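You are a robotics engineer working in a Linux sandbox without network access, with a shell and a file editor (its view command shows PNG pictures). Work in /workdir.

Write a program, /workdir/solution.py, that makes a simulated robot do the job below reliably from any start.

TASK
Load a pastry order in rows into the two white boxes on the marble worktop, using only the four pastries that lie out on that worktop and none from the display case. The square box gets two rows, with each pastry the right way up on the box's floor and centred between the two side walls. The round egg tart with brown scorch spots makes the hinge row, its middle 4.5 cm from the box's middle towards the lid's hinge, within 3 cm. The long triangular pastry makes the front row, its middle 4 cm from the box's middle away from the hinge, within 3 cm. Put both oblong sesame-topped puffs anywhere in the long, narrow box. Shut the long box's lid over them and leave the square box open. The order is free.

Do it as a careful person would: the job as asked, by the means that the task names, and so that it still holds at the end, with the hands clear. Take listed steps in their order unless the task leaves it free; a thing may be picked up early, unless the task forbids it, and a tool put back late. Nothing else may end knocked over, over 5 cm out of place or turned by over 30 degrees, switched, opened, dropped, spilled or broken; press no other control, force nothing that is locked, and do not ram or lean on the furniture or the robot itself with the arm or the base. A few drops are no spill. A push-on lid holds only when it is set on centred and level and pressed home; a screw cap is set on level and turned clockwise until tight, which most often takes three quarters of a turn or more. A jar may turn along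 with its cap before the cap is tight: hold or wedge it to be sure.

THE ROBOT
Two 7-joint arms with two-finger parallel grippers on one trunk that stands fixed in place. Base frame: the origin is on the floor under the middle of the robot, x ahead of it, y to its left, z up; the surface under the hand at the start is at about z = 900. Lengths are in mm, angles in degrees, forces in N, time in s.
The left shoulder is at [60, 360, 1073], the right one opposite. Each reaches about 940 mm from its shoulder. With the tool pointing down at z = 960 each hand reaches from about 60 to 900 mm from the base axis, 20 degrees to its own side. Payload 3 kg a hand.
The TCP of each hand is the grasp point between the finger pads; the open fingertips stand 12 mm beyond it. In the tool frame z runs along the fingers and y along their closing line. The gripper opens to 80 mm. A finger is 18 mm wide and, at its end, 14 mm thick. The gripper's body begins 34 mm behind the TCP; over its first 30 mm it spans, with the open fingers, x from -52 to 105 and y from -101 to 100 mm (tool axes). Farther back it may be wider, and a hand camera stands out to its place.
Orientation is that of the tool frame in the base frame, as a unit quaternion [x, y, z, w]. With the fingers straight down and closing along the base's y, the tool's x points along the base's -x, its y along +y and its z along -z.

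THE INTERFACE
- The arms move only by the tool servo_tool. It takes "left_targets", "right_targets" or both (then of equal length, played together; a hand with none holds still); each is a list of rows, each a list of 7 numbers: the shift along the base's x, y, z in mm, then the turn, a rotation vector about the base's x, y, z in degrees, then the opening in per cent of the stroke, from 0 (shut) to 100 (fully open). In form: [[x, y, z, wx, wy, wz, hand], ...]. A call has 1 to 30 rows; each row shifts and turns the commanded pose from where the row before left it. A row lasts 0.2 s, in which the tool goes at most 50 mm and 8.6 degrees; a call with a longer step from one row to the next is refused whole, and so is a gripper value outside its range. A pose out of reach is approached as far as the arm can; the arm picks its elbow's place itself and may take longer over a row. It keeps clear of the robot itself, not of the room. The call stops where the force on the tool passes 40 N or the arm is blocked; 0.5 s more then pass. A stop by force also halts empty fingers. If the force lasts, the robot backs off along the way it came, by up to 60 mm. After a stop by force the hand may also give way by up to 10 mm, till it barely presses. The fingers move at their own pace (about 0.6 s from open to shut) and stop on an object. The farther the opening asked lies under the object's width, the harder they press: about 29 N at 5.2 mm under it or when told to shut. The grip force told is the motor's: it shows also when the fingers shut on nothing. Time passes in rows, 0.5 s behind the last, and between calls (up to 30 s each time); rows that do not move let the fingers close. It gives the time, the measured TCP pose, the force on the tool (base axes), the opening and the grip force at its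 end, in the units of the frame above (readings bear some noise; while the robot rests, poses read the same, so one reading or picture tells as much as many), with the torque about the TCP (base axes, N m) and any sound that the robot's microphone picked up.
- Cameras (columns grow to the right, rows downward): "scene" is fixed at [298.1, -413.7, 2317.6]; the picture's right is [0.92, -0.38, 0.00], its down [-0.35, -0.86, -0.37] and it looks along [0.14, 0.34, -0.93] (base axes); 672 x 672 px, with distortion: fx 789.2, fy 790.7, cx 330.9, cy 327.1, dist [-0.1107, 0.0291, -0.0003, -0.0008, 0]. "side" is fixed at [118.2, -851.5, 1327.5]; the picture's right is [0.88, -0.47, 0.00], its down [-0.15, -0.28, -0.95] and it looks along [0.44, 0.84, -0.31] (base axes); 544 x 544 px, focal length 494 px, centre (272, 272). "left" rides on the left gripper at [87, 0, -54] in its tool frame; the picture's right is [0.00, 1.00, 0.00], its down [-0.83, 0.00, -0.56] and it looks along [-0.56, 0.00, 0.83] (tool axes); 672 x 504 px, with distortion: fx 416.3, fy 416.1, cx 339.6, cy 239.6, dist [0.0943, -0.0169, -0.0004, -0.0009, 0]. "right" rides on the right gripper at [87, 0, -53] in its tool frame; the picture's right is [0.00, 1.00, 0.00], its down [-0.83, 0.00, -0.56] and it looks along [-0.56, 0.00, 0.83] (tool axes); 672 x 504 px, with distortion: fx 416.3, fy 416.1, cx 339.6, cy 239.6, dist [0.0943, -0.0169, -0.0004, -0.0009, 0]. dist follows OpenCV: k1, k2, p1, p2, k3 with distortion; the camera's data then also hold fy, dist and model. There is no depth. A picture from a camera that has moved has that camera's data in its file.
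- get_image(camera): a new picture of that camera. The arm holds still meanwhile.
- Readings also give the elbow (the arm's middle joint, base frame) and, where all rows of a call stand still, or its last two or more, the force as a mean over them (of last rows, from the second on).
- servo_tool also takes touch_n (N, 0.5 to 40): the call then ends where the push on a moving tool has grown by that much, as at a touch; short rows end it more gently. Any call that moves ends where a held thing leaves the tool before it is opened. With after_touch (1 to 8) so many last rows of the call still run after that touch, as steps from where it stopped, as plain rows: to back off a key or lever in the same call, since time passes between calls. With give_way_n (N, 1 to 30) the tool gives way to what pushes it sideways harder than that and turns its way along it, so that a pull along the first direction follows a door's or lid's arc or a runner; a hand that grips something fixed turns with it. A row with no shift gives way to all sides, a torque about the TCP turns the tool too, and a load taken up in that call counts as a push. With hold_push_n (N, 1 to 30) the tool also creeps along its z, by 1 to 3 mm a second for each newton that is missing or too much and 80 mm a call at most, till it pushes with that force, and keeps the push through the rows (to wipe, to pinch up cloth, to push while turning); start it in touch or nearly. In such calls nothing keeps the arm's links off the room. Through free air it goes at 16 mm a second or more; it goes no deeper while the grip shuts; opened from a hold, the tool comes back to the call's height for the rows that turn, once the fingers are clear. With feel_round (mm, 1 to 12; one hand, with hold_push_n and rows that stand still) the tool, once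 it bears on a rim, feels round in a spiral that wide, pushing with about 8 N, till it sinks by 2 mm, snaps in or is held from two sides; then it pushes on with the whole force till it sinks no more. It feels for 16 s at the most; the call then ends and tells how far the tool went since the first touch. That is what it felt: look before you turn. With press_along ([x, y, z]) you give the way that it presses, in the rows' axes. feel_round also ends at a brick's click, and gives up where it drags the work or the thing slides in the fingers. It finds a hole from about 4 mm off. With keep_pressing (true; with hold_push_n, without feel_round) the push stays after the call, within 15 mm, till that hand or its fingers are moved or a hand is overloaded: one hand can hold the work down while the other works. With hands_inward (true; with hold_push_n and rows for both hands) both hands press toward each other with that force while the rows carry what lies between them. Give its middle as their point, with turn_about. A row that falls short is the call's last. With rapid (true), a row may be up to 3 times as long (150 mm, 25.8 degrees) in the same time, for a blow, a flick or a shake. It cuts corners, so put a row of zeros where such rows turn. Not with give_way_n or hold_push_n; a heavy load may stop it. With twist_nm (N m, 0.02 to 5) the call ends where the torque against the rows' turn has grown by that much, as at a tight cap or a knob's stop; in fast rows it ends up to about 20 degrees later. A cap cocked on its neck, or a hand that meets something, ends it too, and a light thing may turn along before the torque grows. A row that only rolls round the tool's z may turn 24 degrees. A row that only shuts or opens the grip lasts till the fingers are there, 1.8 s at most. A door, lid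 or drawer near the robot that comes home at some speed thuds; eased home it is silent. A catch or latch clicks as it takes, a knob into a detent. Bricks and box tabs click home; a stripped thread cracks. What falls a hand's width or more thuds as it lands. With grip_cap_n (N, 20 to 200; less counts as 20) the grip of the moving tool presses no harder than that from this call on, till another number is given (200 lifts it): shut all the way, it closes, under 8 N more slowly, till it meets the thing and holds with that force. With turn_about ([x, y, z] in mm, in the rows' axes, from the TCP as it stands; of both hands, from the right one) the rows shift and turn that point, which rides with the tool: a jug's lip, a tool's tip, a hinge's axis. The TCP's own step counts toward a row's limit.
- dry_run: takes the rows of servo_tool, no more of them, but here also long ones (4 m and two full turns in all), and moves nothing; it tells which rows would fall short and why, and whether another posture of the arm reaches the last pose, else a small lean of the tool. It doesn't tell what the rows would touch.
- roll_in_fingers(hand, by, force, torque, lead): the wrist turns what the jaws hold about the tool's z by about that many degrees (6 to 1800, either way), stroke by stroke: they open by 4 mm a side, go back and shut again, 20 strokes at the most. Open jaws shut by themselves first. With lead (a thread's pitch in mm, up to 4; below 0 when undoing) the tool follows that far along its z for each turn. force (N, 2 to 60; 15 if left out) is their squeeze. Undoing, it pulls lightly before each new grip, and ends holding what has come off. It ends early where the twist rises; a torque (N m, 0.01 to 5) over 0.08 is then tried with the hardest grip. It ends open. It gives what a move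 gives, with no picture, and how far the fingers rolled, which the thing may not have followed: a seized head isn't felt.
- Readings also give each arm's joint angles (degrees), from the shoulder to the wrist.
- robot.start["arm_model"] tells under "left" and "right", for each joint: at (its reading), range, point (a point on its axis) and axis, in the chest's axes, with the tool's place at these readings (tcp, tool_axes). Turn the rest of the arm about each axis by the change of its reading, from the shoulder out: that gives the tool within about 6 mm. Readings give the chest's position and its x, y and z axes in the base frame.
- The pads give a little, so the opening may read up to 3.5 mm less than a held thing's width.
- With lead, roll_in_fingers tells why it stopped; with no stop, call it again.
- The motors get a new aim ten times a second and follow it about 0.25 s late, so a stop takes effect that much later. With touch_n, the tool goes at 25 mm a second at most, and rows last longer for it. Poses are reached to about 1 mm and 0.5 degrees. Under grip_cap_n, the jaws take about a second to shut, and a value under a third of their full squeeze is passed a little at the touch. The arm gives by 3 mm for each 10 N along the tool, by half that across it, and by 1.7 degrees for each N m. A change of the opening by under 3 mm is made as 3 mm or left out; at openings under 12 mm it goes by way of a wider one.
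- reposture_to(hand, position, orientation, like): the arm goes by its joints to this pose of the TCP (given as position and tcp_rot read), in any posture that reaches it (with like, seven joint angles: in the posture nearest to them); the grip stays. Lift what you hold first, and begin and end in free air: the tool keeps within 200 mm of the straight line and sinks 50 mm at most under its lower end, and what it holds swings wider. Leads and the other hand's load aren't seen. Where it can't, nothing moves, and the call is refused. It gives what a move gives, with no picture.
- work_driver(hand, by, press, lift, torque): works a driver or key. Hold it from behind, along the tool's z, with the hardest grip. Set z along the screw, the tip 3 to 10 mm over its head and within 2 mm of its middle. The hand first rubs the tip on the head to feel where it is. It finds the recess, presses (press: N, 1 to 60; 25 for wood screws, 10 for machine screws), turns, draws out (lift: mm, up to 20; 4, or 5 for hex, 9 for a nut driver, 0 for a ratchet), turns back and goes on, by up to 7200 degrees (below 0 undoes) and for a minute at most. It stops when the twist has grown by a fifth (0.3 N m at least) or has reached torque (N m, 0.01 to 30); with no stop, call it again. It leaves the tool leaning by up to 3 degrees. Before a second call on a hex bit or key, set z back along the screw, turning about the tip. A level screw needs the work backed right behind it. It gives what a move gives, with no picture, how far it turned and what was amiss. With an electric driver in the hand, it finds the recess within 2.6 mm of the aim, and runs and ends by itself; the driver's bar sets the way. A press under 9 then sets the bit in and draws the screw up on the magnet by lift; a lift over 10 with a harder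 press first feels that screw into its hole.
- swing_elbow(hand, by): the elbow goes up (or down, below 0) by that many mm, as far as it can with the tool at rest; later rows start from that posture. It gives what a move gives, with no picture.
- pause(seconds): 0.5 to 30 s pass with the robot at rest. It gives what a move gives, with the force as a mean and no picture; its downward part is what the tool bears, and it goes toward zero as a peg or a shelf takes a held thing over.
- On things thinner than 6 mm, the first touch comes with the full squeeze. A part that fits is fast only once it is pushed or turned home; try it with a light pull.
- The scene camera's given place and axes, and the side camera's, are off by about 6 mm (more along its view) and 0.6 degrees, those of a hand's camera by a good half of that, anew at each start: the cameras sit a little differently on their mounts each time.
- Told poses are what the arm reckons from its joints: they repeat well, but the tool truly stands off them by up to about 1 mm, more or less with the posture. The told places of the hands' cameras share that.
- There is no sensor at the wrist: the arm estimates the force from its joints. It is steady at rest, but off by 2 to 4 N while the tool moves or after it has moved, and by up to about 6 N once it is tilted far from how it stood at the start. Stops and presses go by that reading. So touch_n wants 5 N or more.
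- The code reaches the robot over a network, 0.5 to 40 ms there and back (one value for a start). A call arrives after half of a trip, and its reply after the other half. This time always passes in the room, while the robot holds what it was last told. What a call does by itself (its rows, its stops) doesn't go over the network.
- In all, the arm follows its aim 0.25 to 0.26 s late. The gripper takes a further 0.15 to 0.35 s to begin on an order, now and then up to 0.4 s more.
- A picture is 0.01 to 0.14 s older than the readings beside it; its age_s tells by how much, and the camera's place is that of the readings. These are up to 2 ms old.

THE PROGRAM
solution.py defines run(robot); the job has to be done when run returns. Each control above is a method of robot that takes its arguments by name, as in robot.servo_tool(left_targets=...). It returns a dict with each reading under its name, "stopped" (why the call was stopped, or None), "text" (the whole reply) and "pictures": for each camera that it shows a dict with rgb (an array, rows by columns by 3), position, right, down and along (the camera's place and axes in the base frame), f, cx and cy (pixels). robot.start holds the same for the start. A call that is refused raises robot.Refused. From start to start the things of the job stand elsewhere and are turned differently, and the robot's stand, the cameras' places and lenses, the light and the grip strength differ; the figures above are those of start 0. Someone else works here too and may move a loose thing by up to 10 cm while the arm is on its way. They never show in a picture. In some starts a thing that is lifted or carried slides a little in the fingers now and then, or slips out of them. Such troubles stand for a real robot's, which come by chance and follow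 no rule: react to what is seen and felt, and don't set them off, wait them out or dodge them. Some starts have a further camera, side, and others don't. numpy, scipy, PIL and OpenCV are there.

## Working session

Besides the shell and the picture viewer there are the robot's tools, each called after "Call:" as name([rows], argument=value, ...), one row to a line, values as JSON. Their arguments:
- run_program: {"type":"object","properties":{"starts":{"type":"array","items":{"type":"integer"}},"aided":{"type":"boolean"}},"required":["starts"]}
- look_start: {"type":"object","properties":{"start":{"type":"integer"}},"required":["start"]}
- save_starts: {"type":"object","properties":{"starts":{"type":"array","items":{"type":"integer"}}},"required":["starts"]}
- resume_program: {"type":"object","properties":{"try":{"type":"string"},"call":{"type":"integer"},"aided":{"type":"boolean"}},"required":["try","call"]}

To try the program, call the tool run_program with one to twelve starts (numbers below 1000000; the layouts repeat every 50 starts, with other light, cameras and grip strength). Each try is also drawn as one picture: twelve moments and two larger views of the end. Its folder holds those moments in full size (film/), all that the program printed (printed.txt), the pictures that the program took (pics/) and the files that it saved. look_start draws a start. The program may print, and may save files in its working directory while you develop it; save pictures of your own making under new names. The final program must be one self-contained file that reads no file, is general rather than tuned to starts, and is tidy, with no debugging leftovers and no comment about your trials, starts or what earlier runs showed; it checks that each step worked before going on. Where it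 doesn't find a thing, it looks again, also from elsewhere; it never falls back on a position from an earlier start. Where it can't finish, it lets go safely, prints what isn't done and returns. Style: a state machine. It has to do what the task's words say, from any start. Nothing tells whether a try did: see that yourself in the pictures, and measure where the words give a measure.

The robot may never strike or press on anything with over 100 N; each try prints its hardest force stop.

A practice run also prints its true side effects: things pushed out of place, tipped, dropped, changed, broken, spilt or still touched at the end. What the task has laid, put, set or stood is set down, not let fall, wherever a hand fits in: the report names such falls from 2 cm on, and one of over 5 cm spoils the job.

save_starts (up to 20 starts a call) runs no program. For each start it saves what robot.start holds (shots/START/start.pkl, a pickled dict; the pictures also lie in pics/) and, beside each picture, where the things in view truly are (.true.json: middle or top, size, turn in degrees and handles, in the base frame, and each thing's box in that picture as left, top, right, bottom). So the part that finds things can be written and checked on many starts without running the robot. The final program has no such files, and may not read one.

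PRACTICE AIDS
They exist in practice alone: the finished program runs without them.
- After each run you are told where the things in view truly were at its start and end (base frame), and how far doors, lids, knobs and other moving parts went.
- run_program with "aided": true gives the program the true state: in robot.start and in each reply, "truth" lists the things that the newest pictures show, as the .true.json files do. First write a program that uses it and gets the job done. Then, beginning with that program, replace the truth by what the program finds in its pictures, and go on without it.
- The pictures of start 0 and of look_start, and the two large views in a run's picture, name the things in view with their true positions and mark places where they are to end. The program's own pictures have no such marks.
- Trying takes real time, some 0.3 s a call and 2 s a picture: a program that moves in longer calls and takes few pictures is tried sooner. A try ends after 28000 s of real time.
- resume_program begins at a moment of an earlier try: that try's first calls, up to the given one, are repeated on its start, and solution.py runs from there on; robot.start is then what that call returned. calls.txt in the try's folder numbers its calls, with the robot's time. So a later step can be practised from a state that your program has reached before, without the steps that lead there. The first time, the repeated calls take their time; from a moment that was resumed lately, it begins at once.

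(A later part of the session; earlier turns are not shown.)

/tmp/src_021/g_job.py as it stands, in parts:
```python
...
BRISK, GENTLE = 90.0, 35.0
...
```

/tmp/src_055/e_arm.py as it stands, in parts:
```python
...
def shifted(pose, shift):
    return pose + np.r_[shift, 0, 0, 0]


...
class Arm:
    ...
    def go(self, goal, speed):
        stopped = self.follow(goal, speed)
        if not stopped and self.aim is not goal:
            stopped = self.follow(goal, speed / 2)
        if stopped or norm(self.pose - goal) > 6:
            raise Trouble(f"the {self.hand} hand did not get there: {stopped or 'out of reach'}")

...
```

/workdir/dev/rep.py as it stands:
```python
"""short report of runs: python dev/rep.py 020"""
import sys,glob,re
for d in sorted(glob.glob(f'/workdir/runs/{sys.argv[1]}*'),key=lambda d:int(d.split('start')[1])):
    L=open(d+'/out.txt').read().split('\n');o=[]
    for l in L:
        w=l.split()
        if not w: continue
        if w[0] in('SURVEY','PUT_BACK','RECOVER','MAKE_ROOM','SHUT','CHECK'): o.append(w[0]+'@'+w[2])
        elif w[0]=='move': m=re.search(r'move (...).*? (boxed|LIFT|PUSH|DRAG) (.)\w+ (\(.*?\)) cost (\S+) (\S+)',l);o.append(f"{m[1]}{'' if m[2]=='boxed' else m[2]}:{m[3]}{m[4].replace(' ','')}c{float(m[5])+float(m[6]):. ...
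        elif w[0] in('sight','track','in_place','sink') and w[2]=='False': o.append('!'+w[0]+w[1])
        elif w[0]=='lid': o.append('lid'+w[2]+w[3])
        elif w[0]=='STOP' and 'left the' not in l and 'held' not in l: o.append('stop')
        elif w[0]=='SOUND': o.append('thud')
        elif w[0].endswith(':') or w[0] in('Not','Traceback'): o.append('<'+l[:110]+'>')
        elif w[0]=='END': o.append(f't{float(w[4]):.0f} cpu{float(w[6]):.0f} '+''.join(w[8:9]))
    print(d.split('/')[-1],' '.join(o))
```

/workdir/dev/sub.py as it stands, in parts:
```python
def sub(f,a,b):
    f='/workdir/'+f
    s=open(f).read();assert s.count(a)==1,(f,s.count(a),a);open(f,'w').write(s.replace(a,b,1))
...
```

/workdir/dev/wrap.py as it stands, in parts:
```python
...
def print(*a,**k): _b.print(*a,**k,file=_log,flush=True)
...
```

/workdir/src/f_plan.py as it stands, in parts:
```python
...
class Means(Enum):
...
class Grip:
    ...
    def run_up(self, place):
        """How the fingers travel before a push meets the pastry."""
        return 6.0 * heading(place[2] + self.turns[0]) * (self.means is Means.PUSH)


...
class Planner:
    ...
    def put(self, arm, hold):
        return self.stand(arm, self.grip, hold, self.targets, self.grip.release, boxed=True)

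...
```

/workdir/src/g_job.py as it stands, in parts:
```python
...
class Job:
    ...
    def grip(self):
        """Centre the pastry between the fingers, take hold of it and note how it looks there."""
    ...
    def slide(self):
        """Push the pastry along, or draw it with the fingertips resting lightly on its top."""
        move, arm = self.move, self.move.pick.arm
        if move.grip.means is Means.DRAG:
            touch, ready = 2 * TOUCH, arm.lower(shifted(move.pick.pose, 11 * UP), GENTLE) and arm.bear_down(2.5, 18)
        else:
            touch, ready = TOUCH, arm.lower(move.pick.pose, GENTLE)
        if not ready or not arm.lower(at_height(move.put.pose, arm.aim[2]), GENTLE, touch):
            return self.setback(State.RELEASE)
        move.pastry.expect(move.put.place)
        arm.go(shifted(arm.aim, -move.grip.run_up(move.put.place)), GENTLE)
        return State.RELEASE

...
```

Call:
run_program(starts=[100,101,102,105,106,108,109,110,112,115,116,118], aided=true)

```text
start 100: the program ran to its end; ended at 626 s after 486 calls; force stops 0; side effects: none; picture: runs/059_start100/film.png
truly, at the start (base frame, mm): portuguese egg tart middle [656.0, 321.0, 915.0], turned -117.0 degrees; four-tart box top [636.0, 88.0, 901.0], turned -86.0 degrees; curry puff middle [471.0, 408.0, 918.0], turned -86.0 degrees; sesame pork puff middle [664.0, -48.0, 919.0], turned -163.0 degrees; long puff box top [704.0, -308.0, 901.0], turned -86.0 degrees; sesame pork puff middle [473.0, -285.0, 919.0], turned -87.0 degrees; long puff box lid middle [762.0, -304.0, 1008.0], turned to 98.0 degrees (shut 0.0, open 115.0); long puff box middle [704.0, -308.0, 926.0], turned -86.0 degrees; four-tart box lid middle [767.0, 97.0,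 1038.0], turned to 115.0 degrees (shut 0.0, open 115.0); four-tart box middle [636.0, 88.0, 925.0], turned -86.0 degrees; tongs middle [676.0, -536.0, 915.0], turned 4.0 degrees
truly, at the end (base frame, mm): portuguese egg tart middle [681.0, 90.0, 919.0], turned -53.0 degrees; four-tart box top [636.0, 88.0, 901.0], turned -86.0 degrees; curry puff middle [600.0, 80.0, 922.0], turned -82.0 degrees; sesame pork puff middle [704.0, -273.0, 923.0], turned -177.0 degrees; long puff box top [705.0, -308.0, 901.0], turned -86.0 degrees; sesame pork puff middle [707.0, -346.0, 923.0], turned -179.0 degrees; long puff box lid middle [700.0, -308.0, 952.0], turned to -0.0 degrees (shut 0.0, open 115.0)
truly, parts that move: long puff box lid turns from 0 (shut) to 115 (open) degrees: 98 at the start, -0 to 98 on the way, -0 at the end; four-tart box lid turns from 0 (shut) to 115 (open) degrees: 115 at the start, 115 to 115 on the way, 115 at the end

start 101: the program ran to its end; ended at 708 s after 539 calls; force stops 0; side effects: none; picture: runs/059_start101/film.png
truly, at the start (base frame, mm): portuguese egg tart middle [656.0, 402.0, 915.0], turned -17.0 degrees; four-tart box top [580.0, 166.0, 901.0], turned 53.0 degrees; curry puff middle [542.0, 428.0, 918.0], turned -89.0 degrees; sesame pork puff middle [436.0, -43.0, 919.0], turned 50.0 degrees; long puff box top [640.0, -162.0, 901.0], turned 104.0 degrees; sesame pork puff middle [423.0, -236.0, 919.0], turned -42.0 degrees; long puff box lid middle [584.0, -176.0, 1008.0], turned to 98.0 degrees (shut 0.0, open 115.0); four-tart box lid middle [476.0, 245.0, 1038.0], turned to 115.0 degrees (shut 0.0, open 115.0); four-tart box middle [580.0, 166.0, 925.0], turned 53.0 degrees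; long puff box middle [640.0, -162.0, 926.0], turned 104.0 degrees; tongs middle [579.0, -360.0, 915.0], turned 1.0 degrees
truly, at the end (base frame, mm): portuguese egg tart middle [543.0, 193.0, 919.0], turned -131.0 degrees; four-tart box top [580.0, 166.0, 901.0], turned 53.0 degrees; curry puff middle [613.0, 142.0, 922.0], turned -126.0 degrees; sesame pork puff middle [649.0, -197.0, 923.0], turned -166.0 degrees; long puff box top [640.0, -162.0, 901.0], turned 104.0 degrees; sesame pork puff middle [632.0, -127.0, 923.0], turned -167.0 degrees; long puff box lid middle [645.0, -161.0, 952.0], turned to -0.0 degrees (shut 0.0, open 115.0)
truly, parts that move: long puff box lid turns from 0 (shut) to 115 (open) degrees: 98 at the start, -0 to 98 on the way, -0 at the end; four-tart box lid turns from 0 (shut) to 115 (open) degrees: 115 at the start, 115 to 115 on the way, 115 at the end

start 102: the program ran to its end; ended at 721 s after 539 calls; force stops 0; side effects: none; picture: runs/059_start102/film.png
truly, at the start (base frame, mm): portuguese egg tart middle [644.0, 502.0, 915.0], turned 82.0 degrees; four-tart box top [664.0, 340.0, 901.0], turned -176.0 degrees; curry puff middle [479.0, 437.0, 918.0], turned -88.0 degrees; sesame pork puff middle [489.0, 169.0, 919.0], turned 143.0 degrees; long puff box top [707.0, 51.0, 901.0], turned 120.0 degrees; sesame pork puff middle [554.0, -131.0, 919.0], turned -52.0 degrees; long puff box lid middle [657.0, 22.0, 1008.0], turned to 98.0 degrees (shut 0.0, open 115.0); four-tart box lid middle [674.0, 209.0, 1038.0], turned to 115.0 degrees (shut 0.0, open 115.0); long puff box middle [707.0, 51.0, 926.0], turned 120.0 degrees; four-tart box middle [664.0, 340.0, 925.0], turned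 -176.0 degrees; tongs middle [636.0, -287.0, 915.0], turned 2.0 degrees
truly, at the end (base frame, mm): portuguese egg tart middle [666.0, 329.0, 919.0], turned 57.0 degrees; four-tart box top [661.0, 373.0, 901.0], turned -176.0 degrees; curry puff middle [660.0, 413.0, 922.0], turned 5.0 degrees; sesame pork puff middle [686.0, 82.0, 923.0], turned 30.0 degrees; sesame pork puff middle [726.0, 19.0, 923.0], turned -151.0 degrees; long puff box lid middle [710.0, 54.0, 952.0], turned to -0.0 degrees (shut 0.0, open 115.0)
truly, parts that move: long puff box lid turns from 0 (shut) to 115 (open) degrees: 98 at the start, -0 to 98 on the way, -0 at the end; four-tart box lid turns from 0 (shut) to 115 (open) degrees: 115 at the start, 115 to 115 on the way, 115 at the end

start 105: the program ran to its end; ended at 592 s after 472 calls; force stops 0; side effects: none; picture: runs/059_start105/film.png
truly, at the start (base frame, mm): portuguese egg tart middle [740.0, 377.0, 915.0], turned -92.0 degrees; four-tart box top [598.0, 235.0, 901.0], turned 76.0 degrees; curry puff middle [593.0, 563.0, 918.0], turned -97.0 degrees; sesame pork puff middle [523.0, -211.0, 919.0], turned 124.0 degrees; long puff box top [629.0, 14.0, 901.0], turned -176.0 degrees; sesame pork puff middle [634.0, -249.0, 919.0], turned -47.0 degrees; long puff box lid middle [633.0, -43.0, 1008.0], turned to 98.0 degrees (shut 0.0, open 115.0); four-tart box lid middle [471.0, 266.0, 1038.0], turned to 115.0 degrees (shut 0.0, open 115.0); four-tart box middle [598.0, 235.0, 925.0], turned 76.0 degrees; tongs middle [541.0, -348.0, 915.0], turned -7.0 degrees; long puff box middle [629.0, 14.0, 926.0], turned -176.0 degrees
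truly, at the end (base frame, mm): portuguese egg tart middle [555.0, 245.0, 919.0], turned 168.0 degrees; four-tart box top [598.0, 235.0, 901.0], turned 76.0 degrees; curry puff middle [635.0, 223.0, 922.0], turned -104.0 degrees; sesame pork puff middle [592.0, 10.0, 923.0], turned 94.0 degrees; long puff box top [629.0, 14.0, 901.0], turned -176.0 degrees; sesame pork puff middle [667.0, 19.0, 923.0], turned -88.0 degrees; long puff box lid middle [629.0, 20.0, 952.0], turned to -0.0 degrees (shut 0.0, open 115.0)
truly, parts that move: long puff box lid turns from 0 (shut) to 115 (open) degrees: 98 at the start, -0 to 98 on the way, -0 at the end; four-tart box lid turns from 0 (shut) to 115 (open) degrees: 115 at the start, 115 to 115 on the way, 115 at the end

start 106: the program ran to its end; ended at 630 s after 492 calls; force stops 0; side effects: none; picture: runs/059_start106/film.png
truly, at the start (base frame, mm): portuguese egg tart middle [648.0, 611.0, 915.0], turned 147.0 degrees; four-tart box top [611.0, 399.0, 901.0], turned -87.0 degrees; curry puff middle [533.0, 590.0, 918.0], turned -87.0 degrees; sesame pork puff middle [532.0, 207.0, 919.0], turned -104.0 degrees; long puff box top [685.0, -93.0, 901.0], turned -20.0 degrees; sesame pork puff middle [552.0, -344.0, 919.0], turned -105.0 degrees; long puff box lid middle [705.0, -39.0, 1008.0], turned to 98.0 degrees (shut 0.0, open 115.0); long puff box middle [685.0, -93.0, 926.0], turned -20.0 degrees; four-tart box middle [611.0, 399.0, 925.0], turned -87.0 degrees; tongs middle [649.0, -246.0, 915.0], turned 3.0 degrees; four-tart box lid middle [741.0, 406.0, 1038.0], turned to 115.0 degrees (shut 0.0, open 115.0)
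truly, at the end (base frame, mm): portuguese egg tart middle [655.0, 400.0, 919.0], turned 104.0 degrees; four-tart box top [611.0, 399.0, 901.0], turned -87.0 degrees; curry puff middle [574.0, 391.0, 922.0], turned -83.0 degrees; sesame pork puff middle [653.0, -79.0, 923.0], turned -109.0 degrees; sesame pork puff middle [723.0, -106.0, 923.0], turned -113.0 degrees; long puff box lid middle [684.0, -98.0, 952.0], turned to -0.0 degrees (shut 0.0, open 115.0)
truly, parts that move: long puff box lid turns from 0 (shut) to 115 (open) degrees: 98 at the start, -0 to 98 on the way, -0 at the end; four-tart box lid turns from 0 (shut) to 115 (open) degrees: 115 at the start, 115 to 115 on the way, 115 at the end

start 108: the program ran to its end; ended at 653 s after 509 calls; force stops 0; side effects: none; picture: runs/059_start108/film.png
truly, at the start (base frame, mm): portuguese egg tart middle [616.0, 612.0, 915.0], turned -100.0 degrees; four-tart box top [610.0, 386.0, 901.0], turned 83.0 degrees; curry puff middle [428.0, 460.0, 918.0], turned -84.0 degrees; sesame pork puff middle [508.0, -100.0, 919.0], turned -44.0 degrees; long puff box top [661.0, 152.0, 901.0], turned 22.0 degrees; sesame pork puff middle [658.0, -60.0, 919.0], turned 29.0 degrees; long puff box lid middle [640.0, 205.0, 1008.0], turned to 98.0 degrees (shut 0.0, open 115.0); four-tart box lid middle [480.0, 402.0, 1038.0], turned to 115.0 degrees (shut 0.0, open 115.0); long puff box middle [661.0, 152.0, 926.0], turned 22.0 degrees; tongs middle [659.0, -210.0, 915.0], turned 6.0 degrees; four-tart box middle [610.0, 386.0, 925.0], turned 83.0 degrees
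truly, at the end (base frame, mm): portuguese egg tart middle [566.0, 391.0, 919.0], turned 154.0 degrees; four-tart box top [610.0, 386.0, 901.0], turned 83.0 degrees; curry puff middle [649.0, 380.0, 922.0], turned -96.0 degrees; sesame pork puff middle [628.0, 141.0, 923.0], turned -67.0 degrees; sesame pork puff middle [697.0, 164.0, 923.0], turned 107.0 degrees; long puff box lid middle [663.0, 148.0, 952.0], turned to -0.0 degrees (shut 0.0, open 115.0); four-tart box lid middle [480.0, 402.0, 1038.0], turned to 115.0 degrees (shut 0.0, open 115.0)
truly, parts that move: long puff box lid turns from 0 (shut) to 115 (open) degrees: 98 at the start, -0 to 100.4 on the way, -0 at the end; four-tart box lid turns from 0 (shut) to 115 (open) degrees: 115 at the start, 115 to 115 on the way, 115 at the end

start 109: the program ran to its end; ended at 1012 s after 742 calls; force stops 1, the hardest at 40 N; side effects: none; picture: runs/059_start109/film.png
truly, at the start (base frame, mm): portuguese egg tart middle [590.0, 572.0, 915.0], turned 49.0 degrees; four-tart box top [664.0, 351.0, 901.0], turned 72.0 degrees; curry puff middle [457.0, 420.0, 918.0], turned -91.0 degrees; sesame pork puff middle [673.0, 93.0, 919.0], turned -138.0 degrees; long puff box top [698.0, -77.0, 901.0], turned 6.0 degrees; sesame pork puff middle [492.0, -208.0, 919.0], turned 130.0 degrees; long puff box lid middle [692.0, -20.0, 1008.0], turned to 98.0 degrees (shut 0.0, open 115.0); four-tart box lid middle [539.0, 390.0, 1038.0], turned to 115.0 degrees (shut 0.0, open 115.0); long puff box middle [698.0, -77.0, 926.0], turned 6.0 degrees; tongs middle [600.0, -312.0, 915.0], turned -1.0 degrees; four-tart box middle [664.0, 351.0, 925.0], turned 72.0 degrees
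truly, at the end (base frame, mm): portuguese egg tart middle [619.0, 365.0, 919.0], turned -14.0 degrees; four-tart box top [664.0, 351.0, 901.0], turned 72.0 degrees; curry puff middle [702.0, 340.0, 922.0], turned -107.0 degrees; sesame pork puff middle [736.0, -74.0, 923.0], turned 97.0 degrees; sesame pork puff middle [662.0, -82.0, 923.0], turned 94.0 degrees; long puff box lid middle [699.0, -83.0, 952.0], turned to -0.0 degrees (shut 0.0, open 115.0)
truly, parts that move: long puff box lid turns from 0 (shut) to 115 (open) degrees: 98 at the start, -0 to 98 on the way, -0 at the end; four-tart box lid turns from 0 (shut) to 115 (open) degrees: 115 at the start, 115 to 115 on the way, 115 at the end

start 110: the program ran to its end; ended at 709 s after 540 calls; force stops 0; side effects: none; picture: runs/059_start110/film.png
truly, at the start (base frame, mm): portuguese egg tart middle [593.0, 569.0, 915.0], turned 107.0 degrees; four-tart box top [506.0, 330.0, 901.0], turned -2.0 degrees; curry puff middle [486.0, 546.0, 918.0], turned -84.0 degrees; sesame pork puff middle [552.0, -114.0, 919.0], turned 145.0 degrees; long puff box top [572.0, 109.0, 901.0], turned 114.0 degrees; sesame pork puff middle [402.0, -4.0, 919.0], turned 152.0 degrees; long puff box lid middle [519.0, 86.0, 1008.0], turned to 98.0 degrees (shut 0.0, open 115.0); four-tart box lid middle [512.0, 461.0, 1038.0], turned to 115.0 degrees (shut 0.0, open 115.0); long puff box middle [572.0, 109.0, 926.0], turned 114.0 degrees; four-tart box middle [506.0, 330.0, 925.0], turned -2.0 degrees; tongs middle [584.0, -270.0, 915.0], turned 6.0 degrees
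truly, at the end (base frame, mm): portuguese egg tart middle [507.0, 369.0, 919.0], turned -69.0 degrees; four-tart box top [506.0, 330.0, 901.0], turned -2.0 degrees; curry puff middle [510.0, 291.0, 922.0], turned 3.0 degrees; sesame pork puff middle [557.0, 143.0, 923.0], turned -156.0 degrees; sesame pork puff middle [584.0, 76.0, 923.0], turned 21.0 degrees; long puff box lid middle [577.0, 111.0, 952.0], turned to -0.0 degrees (shut 0.0, open 115.0); four-tart box lid middle [512.0, 461.0, 1038.0], turned to 115.0 degrees (shut 0.0, open 115.0)
truly, parts that move: long puff box lid turns from 0 (shut) to 115 (open) degrees: 98 at the start, -0 to 98 on the way, -0 at the end; four-tart box lid turns from 0 (shut) to 115 (open) degrees: 115 at the start, 115 to 115 on the way, 115 at the end

start 112: the program ran to its end; ended at 624 s after 491 calls; force stops 0; side effects: none; picture: runs/059_start112/film.png
truly, at the start (base frame, mm): portuguese egg tart middle [711.0, 519.0, 915.0], turned 149.0 degrees; four-tart box top [600.0, 154.0, 901.0], turned 92.0 degrees; curry puff middle [517.0, 401.0, 918.0], turned -91.0 degrees; sesame pork puff middle [492.0, -27.0, 919.0], turned -76.0 degrees; sesame pork puff middle [463.0, -183.0, 919.0], turned -6.0 degrees; long puff box lid middle [606.0, -168.0, 1008.0], turned to 98.0 degrees (shut 0.0, open 115.0); four-tart box lid middle [469.0, 149.0, 1038.0], turned to 115.0 degrees (shut 0.0, open 115.0); four-tart box middle [600.0, 154.0, 925.0], turned 92.0 degrees; long puff box middle [638.0, -216.0, 926.0], turned 34.0 degrees; tongs middle [597.0, -373.0, 915.0], turned -1.0 degrees
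truly, at the end (base frame, mm): portuguese egg tart middle [558.0, 153.0, 919.0], turned -76.0 degrees; four-tart box top [600.0, 154.0, 901.0], turned 92.0 degrees; curry puff middle [638.0, 155.0, 922.0], turned -88.0 degrees; sesame pork puff middle [668.0, -194.0, 923.0], turned -55.0 degrees; sesame pork puff middle [610.0, -238.0, 923.0], turned 121.0 degrees; long puff box lid middle [641.0, -220.0, 952.0], turned to -0.0 degrees (shut 0.0, open 115.0)
truly, parts that move: long puff box lid turns from 0 (shut) to 115 (open) degrees: 98 at the start, -0 to 98 on the way, -0 at the end; four-tart box lid turns from 0 (shut) to 115 (open) degrees: 115 at the start, 115 to 115 on the way, 115 at the end

start 115: the program ran to its end; ended at 802 s after 600 calls; force stops 0; side effects: none; picture: runs/059_start115/film.png
truly, at the start (base frame, mm): portuguese egg tart middle [649.0, 440.0, 915.0], turned 10.0 degrees; four-tart box top [608.0, 282.0, 901.0], turned -12.0 degrees; curry puff middle [432.0, 372.0, 918.0], turned -94.0 degrees; sesame pork puff middle [543.0, -154.0, 919.0], turned 155.0 degrees; sesame pork puff middle [412.0, -177.0, 919.0], turned 138.0 degrees; long puff box lid middle [581.0, -13.0, 1008.0], turned to 98.0 degrees (shut 0.0, open 115.0); four-tart box lid middle [636.0, 410.0, 1038.0], turned to 115.0 degrees (shut 0.0, open 115.0); long puff box middle [638.0, -6.0, 926.0], turned 96.0 degrees; four-tart box middle [608.0, 282.0, 925.0], turned -12.0 degrees; tongs middle [544.0, -307.0, 915.0], turned -4.0 degrees; tea bag sachet middle [707.0, 623.0, 910.0], turned -94.0 degrees
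truly, at the end (base frame, mm): portuguese egg tart middle [610.0, 295.0, 919.0], turned 109.0 degrees; four-tart box top [601.0, 249.0, 901.0], turned -13.0 degrees; curry puff middle [594.0, 208.0, 922.0], turned 168.0 degrees; sesame pork puff middle [632.0, 31.0, 923.0], turned 6.0 degrees; sesame pork puff middle [640.0, -44.0, 923.0], turned 4.0 degrees; long puff box lid middle [643.0, -6.0, 952.0], turned to -0.0 degrees (shut 0.0, open 115.0)
truly, parts that move: long puff box lid turns from 0 (shut) to 115 (open) degrees: 98 at the start, -0 to 98 on the way, -0 at the end; four-tart box lid turns from 0 (shut) to 115 (open) degrees: 115 at the start, 115 to 115 on the way, 115 at the end

start 116: the program ran to its end; ended at 719 s after 557 calls; force stops 0; side effects: none; picture: runs/059_start116/film.png
truly, at the start (base frame, mm): portuguese egg tart middle [596.0, 535.0, 915.0], turned 14.0 degrees; four-tart box top [599.0, 343.0, 901.0], turned -79.0 degrees; curry puff middle [446.0, 595.0, 918.0], turned -89.0 degrees; sesame pork puff middle [518.0, -43.0, 919.0], turned 100.0 degrees; sesame pork puff middle [489.0, 120.0, 919.0], turned -1.0 degrees; long puff box lid middle [581.0, 96.0, 1008.0], turned to 98.0 degrees (shut 0.0, open 115.0); four-tart box middle [599.0, 343.0, 925.0], turned -79.0 degrees; four-tart box lid middle [727.0, 369.0, 1038.0], turned to 115.0 degrees (shut 0.0, open 115.0); long puff box middle [638.0, 101.0, 926.0], turned 96.0 degrees; tea bag sachet middle [688.0, 693.0, 910.0], turned -90.0 degrees; tongs middle [603.0, -250.0, 915.0], turned 1.0 degrees
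truly, at the end (base frame, mm): portuguese egg tart middle [642.0, 353.0, 919.0], turned 90.0 degrees; four-tart box top [599.0, 343.0, 901.0], turned -79.0 degrees; curry puff middle [564.0, 331.0, 922.0], turned -76.0 degrees; sesame pork puff middle [633.0, 139.0, 923.0], turned 6.0 degrees; sesame pork puff middle [644.0, 66.0, 923.0], turned -175.0 degrees; long puff box lid middle [644.0, 102.0, 952.0], turned to -0.0 degrees (shut 0.0, open 115.0)
truly, parts that move: long puff box lid turns from 0 (shut) to 115 (open) degrees: 98 at the start, -0 to 98 on the way, -0 at the end; four-tart box lid turns from 0 (shut) to 115 (open) degrees: 115 at the start, 115 to 115 on the way, 115 at the end

start 118: the program ran to its end; ended at 688 s after 557 calls; force stops 0; side effects: none; picture: runs/059_start118/film.png
truly, at the start (base frame, mm): portuguese egg tart middle [261.0, 760.0, 915.0], turned -178.0 degrees; four-tart box top [352.0, 527.0, 901.0], turned 38.0 degrees; curry puff middle [127.0, 757.0, 918.0], turned -51.0 degrees; sesame pork puff middle [348.0, 307.0, 919.0], turned 76.0 degrees; long puff box top [564.0, 333.0, 901.0], turned -169.0 degrees; sesame pork puff middle [601.0, 146.0, 919.0], turned 119.0 degrees; long puff box lid middle [575.0, 277.0, 1008.0], turned to 98.0 degrees (shut 0.0, open 115.0); four-tart box middle [352.0, 527.0, 925.0], turned 38.0 degrees; four-tart box lid middle [271.0, 631.0, 1038.0], turned to 115.0 degrees (shut 0.0, open 115.0); long puff box middle [564.0, 333.0, 926.0], turned -169.0 degrees; tongs middle [715.0, 91.0, 915.0], turned 39.0 degrees
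truly, at the end (base frame, mm): portuguese egg tart middle [324.0, 561.0, 919.0], turned -11.0 degrees; four-tart box top [352.0, 527.0, 901.0], turned 38.0 degrees; curry puff middle [375.0, 494.0, 922.0], turned -141.0 degrees; sesame pork puff middle [600.0, 338.0, 923.0], turned 100.0 degrees; sesame pork puff middle [527.0, 324.0, 923.0], turned 99.0 degrees; long puff box lid middle [564.0, 339.0, 952.0], turned to -0.0 degrees (shut 0.0, open 115.0); four-tart box lid middle [271.0, 631.0, 1038.0], turned to 115.0 degrees (shut 0.0, open 115.0)
truly, parts that move: long puff box lid turns from 0 (shut) to 115 (open) degrees: 98 at the start, -0 to 98 on the way, -0 at the end; four-tart box lid turns from 0 (shut) to 115 (open) degrees: 115 at the start, 115 to 115 on the way, 115 at the end
```

```bash
cd /workdir; python dev/rep.py 059 | sed -E 's/\([-0-9,]*\)c[0-9]+//g'; grep -A3 "^SHUT" runs/059_start108/out.txt | cut -c1-150; grep "open #" runs/059_start108/out.txt; grep " box #" runs/059_start108/out.txt | cut -c1-200
```

```text
059_start100 SURVEY@0 ses:r sesDRAG:r ses:r SHUT@265 thud lid1[-0.0] tri:l triPUSH:l egg:l CHECK@465 t626 cpu109 277
059_start101 SURVEY@0 ses:l ses:r SHUT@268 thud lid1[-0.0] triLIFT:l tri:l triPUSH:l egg:l CHECK@518 t708 cpu125 287
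059_start102 SURVEY@0 ses:l tri:l triPUSH:l egg:l MAKE_ROOM@321 ses:l SHUT@423 thud lid1[-0.0] CHECK@512 t721 cpu120 290
059_start105 SURVEY@0 ses:l ses:l SHUT@257 thud lid2[-0.0] tri:l triPUSH:l egg:l CHECK@455 t592 cpu98 298
059_start106 SURVEY@0 ses:r ses:r SHUT@267 thud lid1[-0.0] tri:l triPUSH:l egg:l CHECK@473 t630 cpu88 294
059_start108 SURVEY@0 ses:r ses:r SHUT@237 thud lid1[-0.0] triDRAG:l tri:l triPUSH:l egg:l CHECK@492 t653 cpu95 286
059_start109 SURVEY@0 ses:r ses:r PUT_BACK@218 sesLIFT:l ses:r SHUT@395 lid1[-0.0] triDRAG:l triDRAG:l stop <SLIDE: the left hand did not get there: stopped in row 1 (left hand): the force on the tool passed its limit a> RECOVER@494 SURVEY@508 tri:l triPUSH:l egg:l CHECK@725 t1012 cpu183 294
059_start110 SURVEY@0 ses:l ses:r SHUT@249 thud lid1[-0.0] triDRAG:l tri:l triPUSH:l !in_place#441 egg:l CHECK@522 t709 cpu115 282
059_start112 SURVEY@0 ses:r ses:r SHUT@251 thud lid1[-0.0] tri:l triPUSH:l egg:l CHECK@473 t624 cpu88 284
059_start115 SURVEY@0 ses:l ses:l SHUT@282 thud lid0[-0.0] tri:l triPUSH:l MAKE_ROOM@428 eggLIFT:l egg:l CHECK@583 t802 cpu146 279
059_start116 SURVEY@0 ses:l sesLIFT:r ses:l SHUT@343 thud lid1[-0.0] tri:l triPUSH:l egg:l CHECK@538 t719 cpu135 282
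059_start118 SURVEY@0 ses:l sesLIFT:l ses:l SHUT@303 thud lid1[-0.0] tri:l triPUSH:l egg:l CHECK@541 t688 cpu108 285
SHUT call 237 t=335
    ~240 r [663, 121, 1064, -90, 25, 0] n 2 top 1064 off 0.7 0.2 4s gap 80.0 sq 0.1
    ~244 r [576, 76, 1100, -10, 12, 0] n 2 top 1100 off 0.7 0.2 4s gap 80.0 sq 0.1
    ~246 r [616, 116, 1116, 30, 5, 0] n 1 top 1116 off 0.6 0.3 3s gap 80.0 sq 0.0
  open #252 100
  box #71 square box 0.53 [609.8 384.1  82.5] lid 115 changed [ 0.  -3.2 -0.5] err [-0.2 -1.9 -0.5] z 901 tilt 0 [115.0]
  box #85 long box 0.47 [661.1 152.7  22. ] lid 98 changed [-1.3  0.5 -0.1] err [ 0.1  0.7 -0. ] z 901 tilt 0 [98.0]
  box #252 long box 0.37 [660.8 153.1  21. ] lid 98 changed [1.7 0.6 0.1] err [0.8 0.1 0. ] z 901 tilt 0 [100.4]
  box #504 square box 0.49 [610.  384.6  82.6] lid 115 changed [ 0.5 -1.1 -0.1] err [-0.  -1.4 -0.4] z 901 tilt 0 [115.0]
```

```bash
cd /workdir && dev/lg 059_start109 170 236 | cut -c1-125; dev/lg 050_start59 160 206 x | cut -c1-125;  dev/lg 059_start109 472 496 | cut -c1-125
```

```text
 ~172 r [675, -103, 1032, -60, 25, 0] n 2 top 1066 off 0.9 0.3 4s gap 52.5 sq 0.1
 in_place #175 True 0.36 [ 0.6 -0.6 0.1] err [ 1.5 -0.4 0.3] z 901 tilt 0
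 sight #175 ses True 0.82 [662.2 -80.8 94.6] err [0.2 1.2 0.6] z 923 tilt 0
CHOOSE call 175 t=274
 move sesame puff boxed right (-13, 5) cost 2.9 11.8 [672.7 91.7 43.2] -> [736.2 -73.4 96.3] cpu 3
APPROACH call 175 t=274
 ~177 r [675, -102, 1063, -60, 25, 0] n 1 top 1063 off 0.9 0.0 6s gap 79.9 sq 0.0
 ~180 r [624, -52, 1100, -25, 12, 2] n 2 top 1100 off 0.7 0.0 3s gap 79.9 sq 0.0
 ~182 r [624, 38, 1100, 9, 0, 3] n 1 top 1100 off 0.2 0.3 2s gap 79.9 sq 0.0
 ~185 r [664, 88, 1019, 43, -13, 5] n 2 top 1059 off 0.3 0.3 3s gap 79.9 sq 0.0
 ~187 r [664, 88, 989, 43, -13, 5] n 1 top 989 off 0.3 0.3 2s gap 79.9 sq 0.0
 sight #190 ses True 1.03 [672.6 92. 42.1] err [-0.4 -1. 0.1] z 919 tilt 0
 >191 r [673, 92, 950, 42, -13, 5] off 0.6 0.2 el 1 F [-1.2 -0.6 1. ] gap 52.2 sq 0.0
 sight #192 ses True 1.10 [672.7 92.2 42.1] err [-0.3 -0.8 0.1] z 919 tilt 0
 >193 r [673, 92, 950, 42, -13, 5] off 0.7 0.4 el 1 F [-1.2 -0.7 0.6] gap 52.2 sq 0.0
GRIP call 193 t=295
 >194 r [673, 92, 920, 42, -13, 5] off 0.7 0.4 el 0 F [-0.5 -0.6 0.5] gap 52.2 sq 0.0
 >197 r [673, 92, 947, 42, -13, 5] off 0.9 0.4 el 1 F [-1.7 -1.3 -1.1] gap 47.0 sq 0.0
 sink #211 True 919.7 42.5 1.6 peak 6.1
 pinch 1.56 gap 42.5
CARRY call 216 t=317
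 >217 r [673, 92, 936, 42, -13, 5] off 1.0 0.2 el 1 F [-0.6 -0.3 -2.1] gap 42.5 sq 1.4
 track #218 True 0.15 z 926 tilt 0 err [ 1.6 2.1 -1. ] z 933 tilt 12
PUT_BACK call 218 t=319
 >219 r [673, 92, 923, 42, -13, 5] off 0.7 0.4 el 1 F [0.9 0.4 0.1] gap 42.5 sq 1.0
RELEASE call 219 t=320
 >222 r [673, 92, 953, 42, -13, 5] off 0.7 0.3 el 2 F [ 0. -0.5 -2.2] gap 52.5 sq 0.1
 >223 r [664, 89, 992, 42, -13, 5] off 0.6 0.4 el 3 F [-1. -1.5 -0.8] gap 52.5 sq 0.0
LOCATE call 223 t=325
 ~227 r [665, 78, 1034, 60, 5, 0] n 3 top 1034 off 0.5 0.4 4s gap 52.5 sq 0.1
 sight #230 ses True 0.94 [675.1 88.4 41.4] err [ 0.1 -1.6 0.4] z 919 tilt 0
CHOOSE call 230 t=332
 move sesame puff LIFT left (-5, 0) cost 1.2 0.2 [675.1 88.4 41.4] -> [630.1 91.3 41.4] cpu 24
APPROACH call 230 t=332
 ~233 r [580, 30, 1100, 60, 5, 0] n 2 top 1100 off 0.5 0.1 28s gap 79.9 sq 0.1
 in_place #162 True 0.41 [-0.4 -0.3 0. ] err [0.3 0.6 0.1] z 901 tilt 0
 sight #162 ses True 0.92 [662.7 -81.3 96.5] err [-0.3 1.7 0.5] z 923 tilt 0
CHOOSE call 162 t=245
 move sesame puff boxed right (-13, 5) cost 3.9 11.9 [672.7 92.2 43.2] -> [735.1 -72.5 96.1] cpu 2
APPROACH call 162 t=245
 sight #171 ses True 1.02 [672.3 92.4 41.9] err [-0.7 -0.6 -0.1] z 919 tilt 0
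 sight #173 ses True 1.06 [672. 92.4 41.9] err [-1. -0.6 -0.1] z 919 tilt 0
GRIP call 174 t=260
 pinch 1.64 gap 42.5
CARRY call 197 t=281
 track #199 True 0.10 z 925 tilt 0 err [-1. 2.3 -1.1] z 932 tilt 15
PUT_BACK call 199 t=282
RELEASE call 200 t=284
LOCATE call 204 t=289
 >472 l [469, 370, 955, -16, -18, 0] off 0.5 0.2 el 4 F [0.2 0.8 0.6] gap 15.5 sq 0.0
 >493 l [469, 199, 942, -15, -18, 0] off 1.4 0.2 el 25 F [-0.1 0.7 -0.3] gap 15.5 sq 0.2
 STOP stopped in row 1 (left hand): the force on the tool passed its limit at 40 N (the readings
 >494 l [469, 199, 942, -15, -18, 0] off 3.0 0.1 el 25 F [-1.6 1.2 1.8] gap 15.5 sq 0.3
SLIDE: the left hand did not get there: stopped in row 1 (left hand): the force on the tool passed its limit at 40 N (the rea
RECOVER call 494 t=697
```

```bash
cd /workdir && cat > solution.py <<'P'
def run(robot):
    r = robot.servo_tool(left_targets=[[0, 0, 0, 0, 0, 0, 20]])
    print(r["text"][:900])
    for i in range(14):
        r = robot.pause(seconds=1.0)
        print(i, r["stopped"], r["left_position"], r["left_ft_force"], r["left_ft_torque"], r["left_finger_gap"], r["left_grasp_force"])
P
```

```text
(no output)
```

Call:
resume_program(try="059_start109", call=493, aided=true)

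```text
start 109: the program ran to its end; ended at 718 s after 15 calls; force stops 1, the hardest at 40 N; side effects: none; picture: runs/060_start109/film.png
truly, at the start (base frame, mm): portuguese egg tart middle [590.0, 572.0, 915.0], turned 49.0 degrees; four-tart box top [664.0, 351.0, 901.0], turned 72.0 degrees; curry puff middle [457.0, 420.0, 918.0], turned -91.0 degrees; sesame pork puff middle [673.0, 93.0, 919.0], turned -138.0 degrees; long puff box top [698.0, -77.0, 901.0], turned 6.0 degrees; sesame pork puff middle [492.0, -208.0, 919.0], turned 130.0 degrees; long puff box lid middle [692.0, -20.0, 1008.0], turned to 98.0 degrees (shut 0.0, open 115.0); four-tart box lid middle [539.0, 390.0, 1038.0], turned to 115.0 degrees (shut 0.0, open 115.0); long puff box middle [698.0, -77.0, 926.0], turned 6.0 degrees; tongs middle [600.0, -312.0, 915.0], turned -1.0 degrees; four-tart box middle [664.0, 351.0, 925.0], turned 72.0 degrees
truly, at the end (base frame, mm): portuguese egg tart middle [590.0, 572.0, 915.0], turned 49.0 degrees; four-tart box top [664.0, 351.0, 901.0], turned 72.0 degrees; curry puff middle [496.0, 201.0, 918.0], turned -89.0 degrees; sesame pork puff middle [736.0, -74.0, 923.0], turned 97.0 degrees; sesame pork puff middle [662.0, -82.0, 923.0], turned 94.0 degrees; long puff box lid middle [699.0, -83.0, 952.0], turned to -0.0 degrees (shut 0.0, open 115.0); four-tart box lid middle [539.0, 390.0, 1038.0], turned to 115.0 degrees (shut 0.0, open 115.0); four-tart box middle [664.0, 351.0, 925.0], turned 72.0 degrees; long puff box middle [698.0, -77.0, 926.0], turned 6.0 degrees
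truly, parts that move: long puff box lid turns from 0 (shut) to 115 (open) degrees: 98 at the start, -0 to 98 on the way, -0 at the end; four-tart box lid turns from 0 (shut) to 115 (open) degrees: 115 at the start, 115 to 115 on the way, 115 at the end
time_s: 696.6
left_position: [468.6, 199.9, 944.4]
left_tcp_rot: [0.132, 0.979, -0.021, 0.154]
left_ft_force: [-1.6, 1.2, 1.8]
left_mean force: [-3.97, 2.35, 5.29]
left_ft_torque: [-0.25, -0.41, -0.1]
left_finger_gap: 15.5
left_grasp_force: 0.5
left_joint angles: [2.3, -11.6, 21.3, 159.4, 6.5, 13.8, 2.4]
left_elbow: [70.1, 330.1, 1398.0]
right_position: [350.1, -649.3, 1359.9]
right_tcp_rot: [0.381, 0.918, 0.041, -0.104]
right_ft_force: [0.1, -1.0, -0.6]
right_mean force: [0.29, -0.58, -0.87]
right_ft_torque: [0.31, -0.13, 0.04]
right_finger_gap: 79.9
right_grasp_force: 0.1
right_joint angles: [-42.7, -10.6, -1.8, 85.0, -0.4, 118.6, 0.5]
right_elbow: [75.1, -377.0, 1399.0]
left joints allow a turn about the tool's z of: [260.0, -160.0]
chest position: [-0.1, -0.0, 1073.0]
chest axes: [[1.0, 0.0, 0.0001], [0.0, 1.0, 0.0001], [-0.0001, -0.0001, 1.0]]
stops so far: 1, the hardest at 40 N
st
0 None [468.9, 199.9, 944.2] [-1.1, -0.1, 1.6] [-0.15, -0.31, -0.16] 15.5 0.1
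1 None [468.7, 200.2, 943.4] [-0.9, 0.4, -0.1] [-0.05, -0.24, -0.17] 15.5 0.1
2 None [468.8, 200.2, 943.4] [-1.0, 0.1, -0.6] [-0.07, -0.17, -0.16] 15.5 0.1
3 None [468.6, 200.2, 943.1] [-1.3, 0.3, -0.6] [-0.08, -0.22, -0.15] 15.5 0.0
4 None [468.7, 200.2, 943.1] [-1.4, 0.2, -1.1] [-0.05, -0.22, -0.18] 15.5 0.0
5 None [468.7, 200.2, 943.1] [-1.4, 0.2, -1.0] [-0.06, -0.16, -0.13] 15.5 0.0
6 None [468.7, 200.2, 943.1] [-1.7, 0.3, -1.4] [-0.05, -0.25, -0.15] 15.5 0.1
7 None [468.7, 200.2, 943.2] [-1.7, 0.3, -1.5] [-0.13, -0.29, -0.13] 15.5 0.1
8 None [468.8, 200.2, 943.2] [-1.9, 0.3, -1.0] [-0.08, -0.28, -0.12] 15.5 0.1
9 None [468.7, 200.2, 943.1] [-2.0, 0.3, -1.6] [-0.1, -0.28, -0.13] 15.5 0.1
10 None [468.8, 200.2, 943.2] [-2.3, 0.0, -1.2] [-0.1, -0.29, -0.08] 15.5 0.1
11 None [468.8, 200.2, 943.1] [-2.4, 0.1, -1.1] [-0.09, -0.32, -0.08] 15.5 0.0
12 None [468.7, 200.2, 943.0] [-2.5, 0.2, -1.1] [-0.09, -0.35, -0.07] 15.5 0.2
13 None [468.7, 200.2, 943.0] [-2.4, 0.2, -1.1] [-0.08, -0.33, -0.09] 15.5 0.1
```

```bash
cd /workdir && python - <<'P'
import sys; sys.path.insert(0,'dev')
from sub import sub,cut
sub('src/g_job.py','''        arm.go(shifted(arm.aim, -move.grip.run_up(move.put.place)), GENTLE)
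''','''        if move.grip.means is Means.PUSH:
            arm.go(shifted(arm.aim, -move.grip.run_up(move.put.place)), GENTLE)
''')
P
dev/mk ''
```

```text
undefined {'col', 'tocsr', 'trouble'} unused set() long []
built
```

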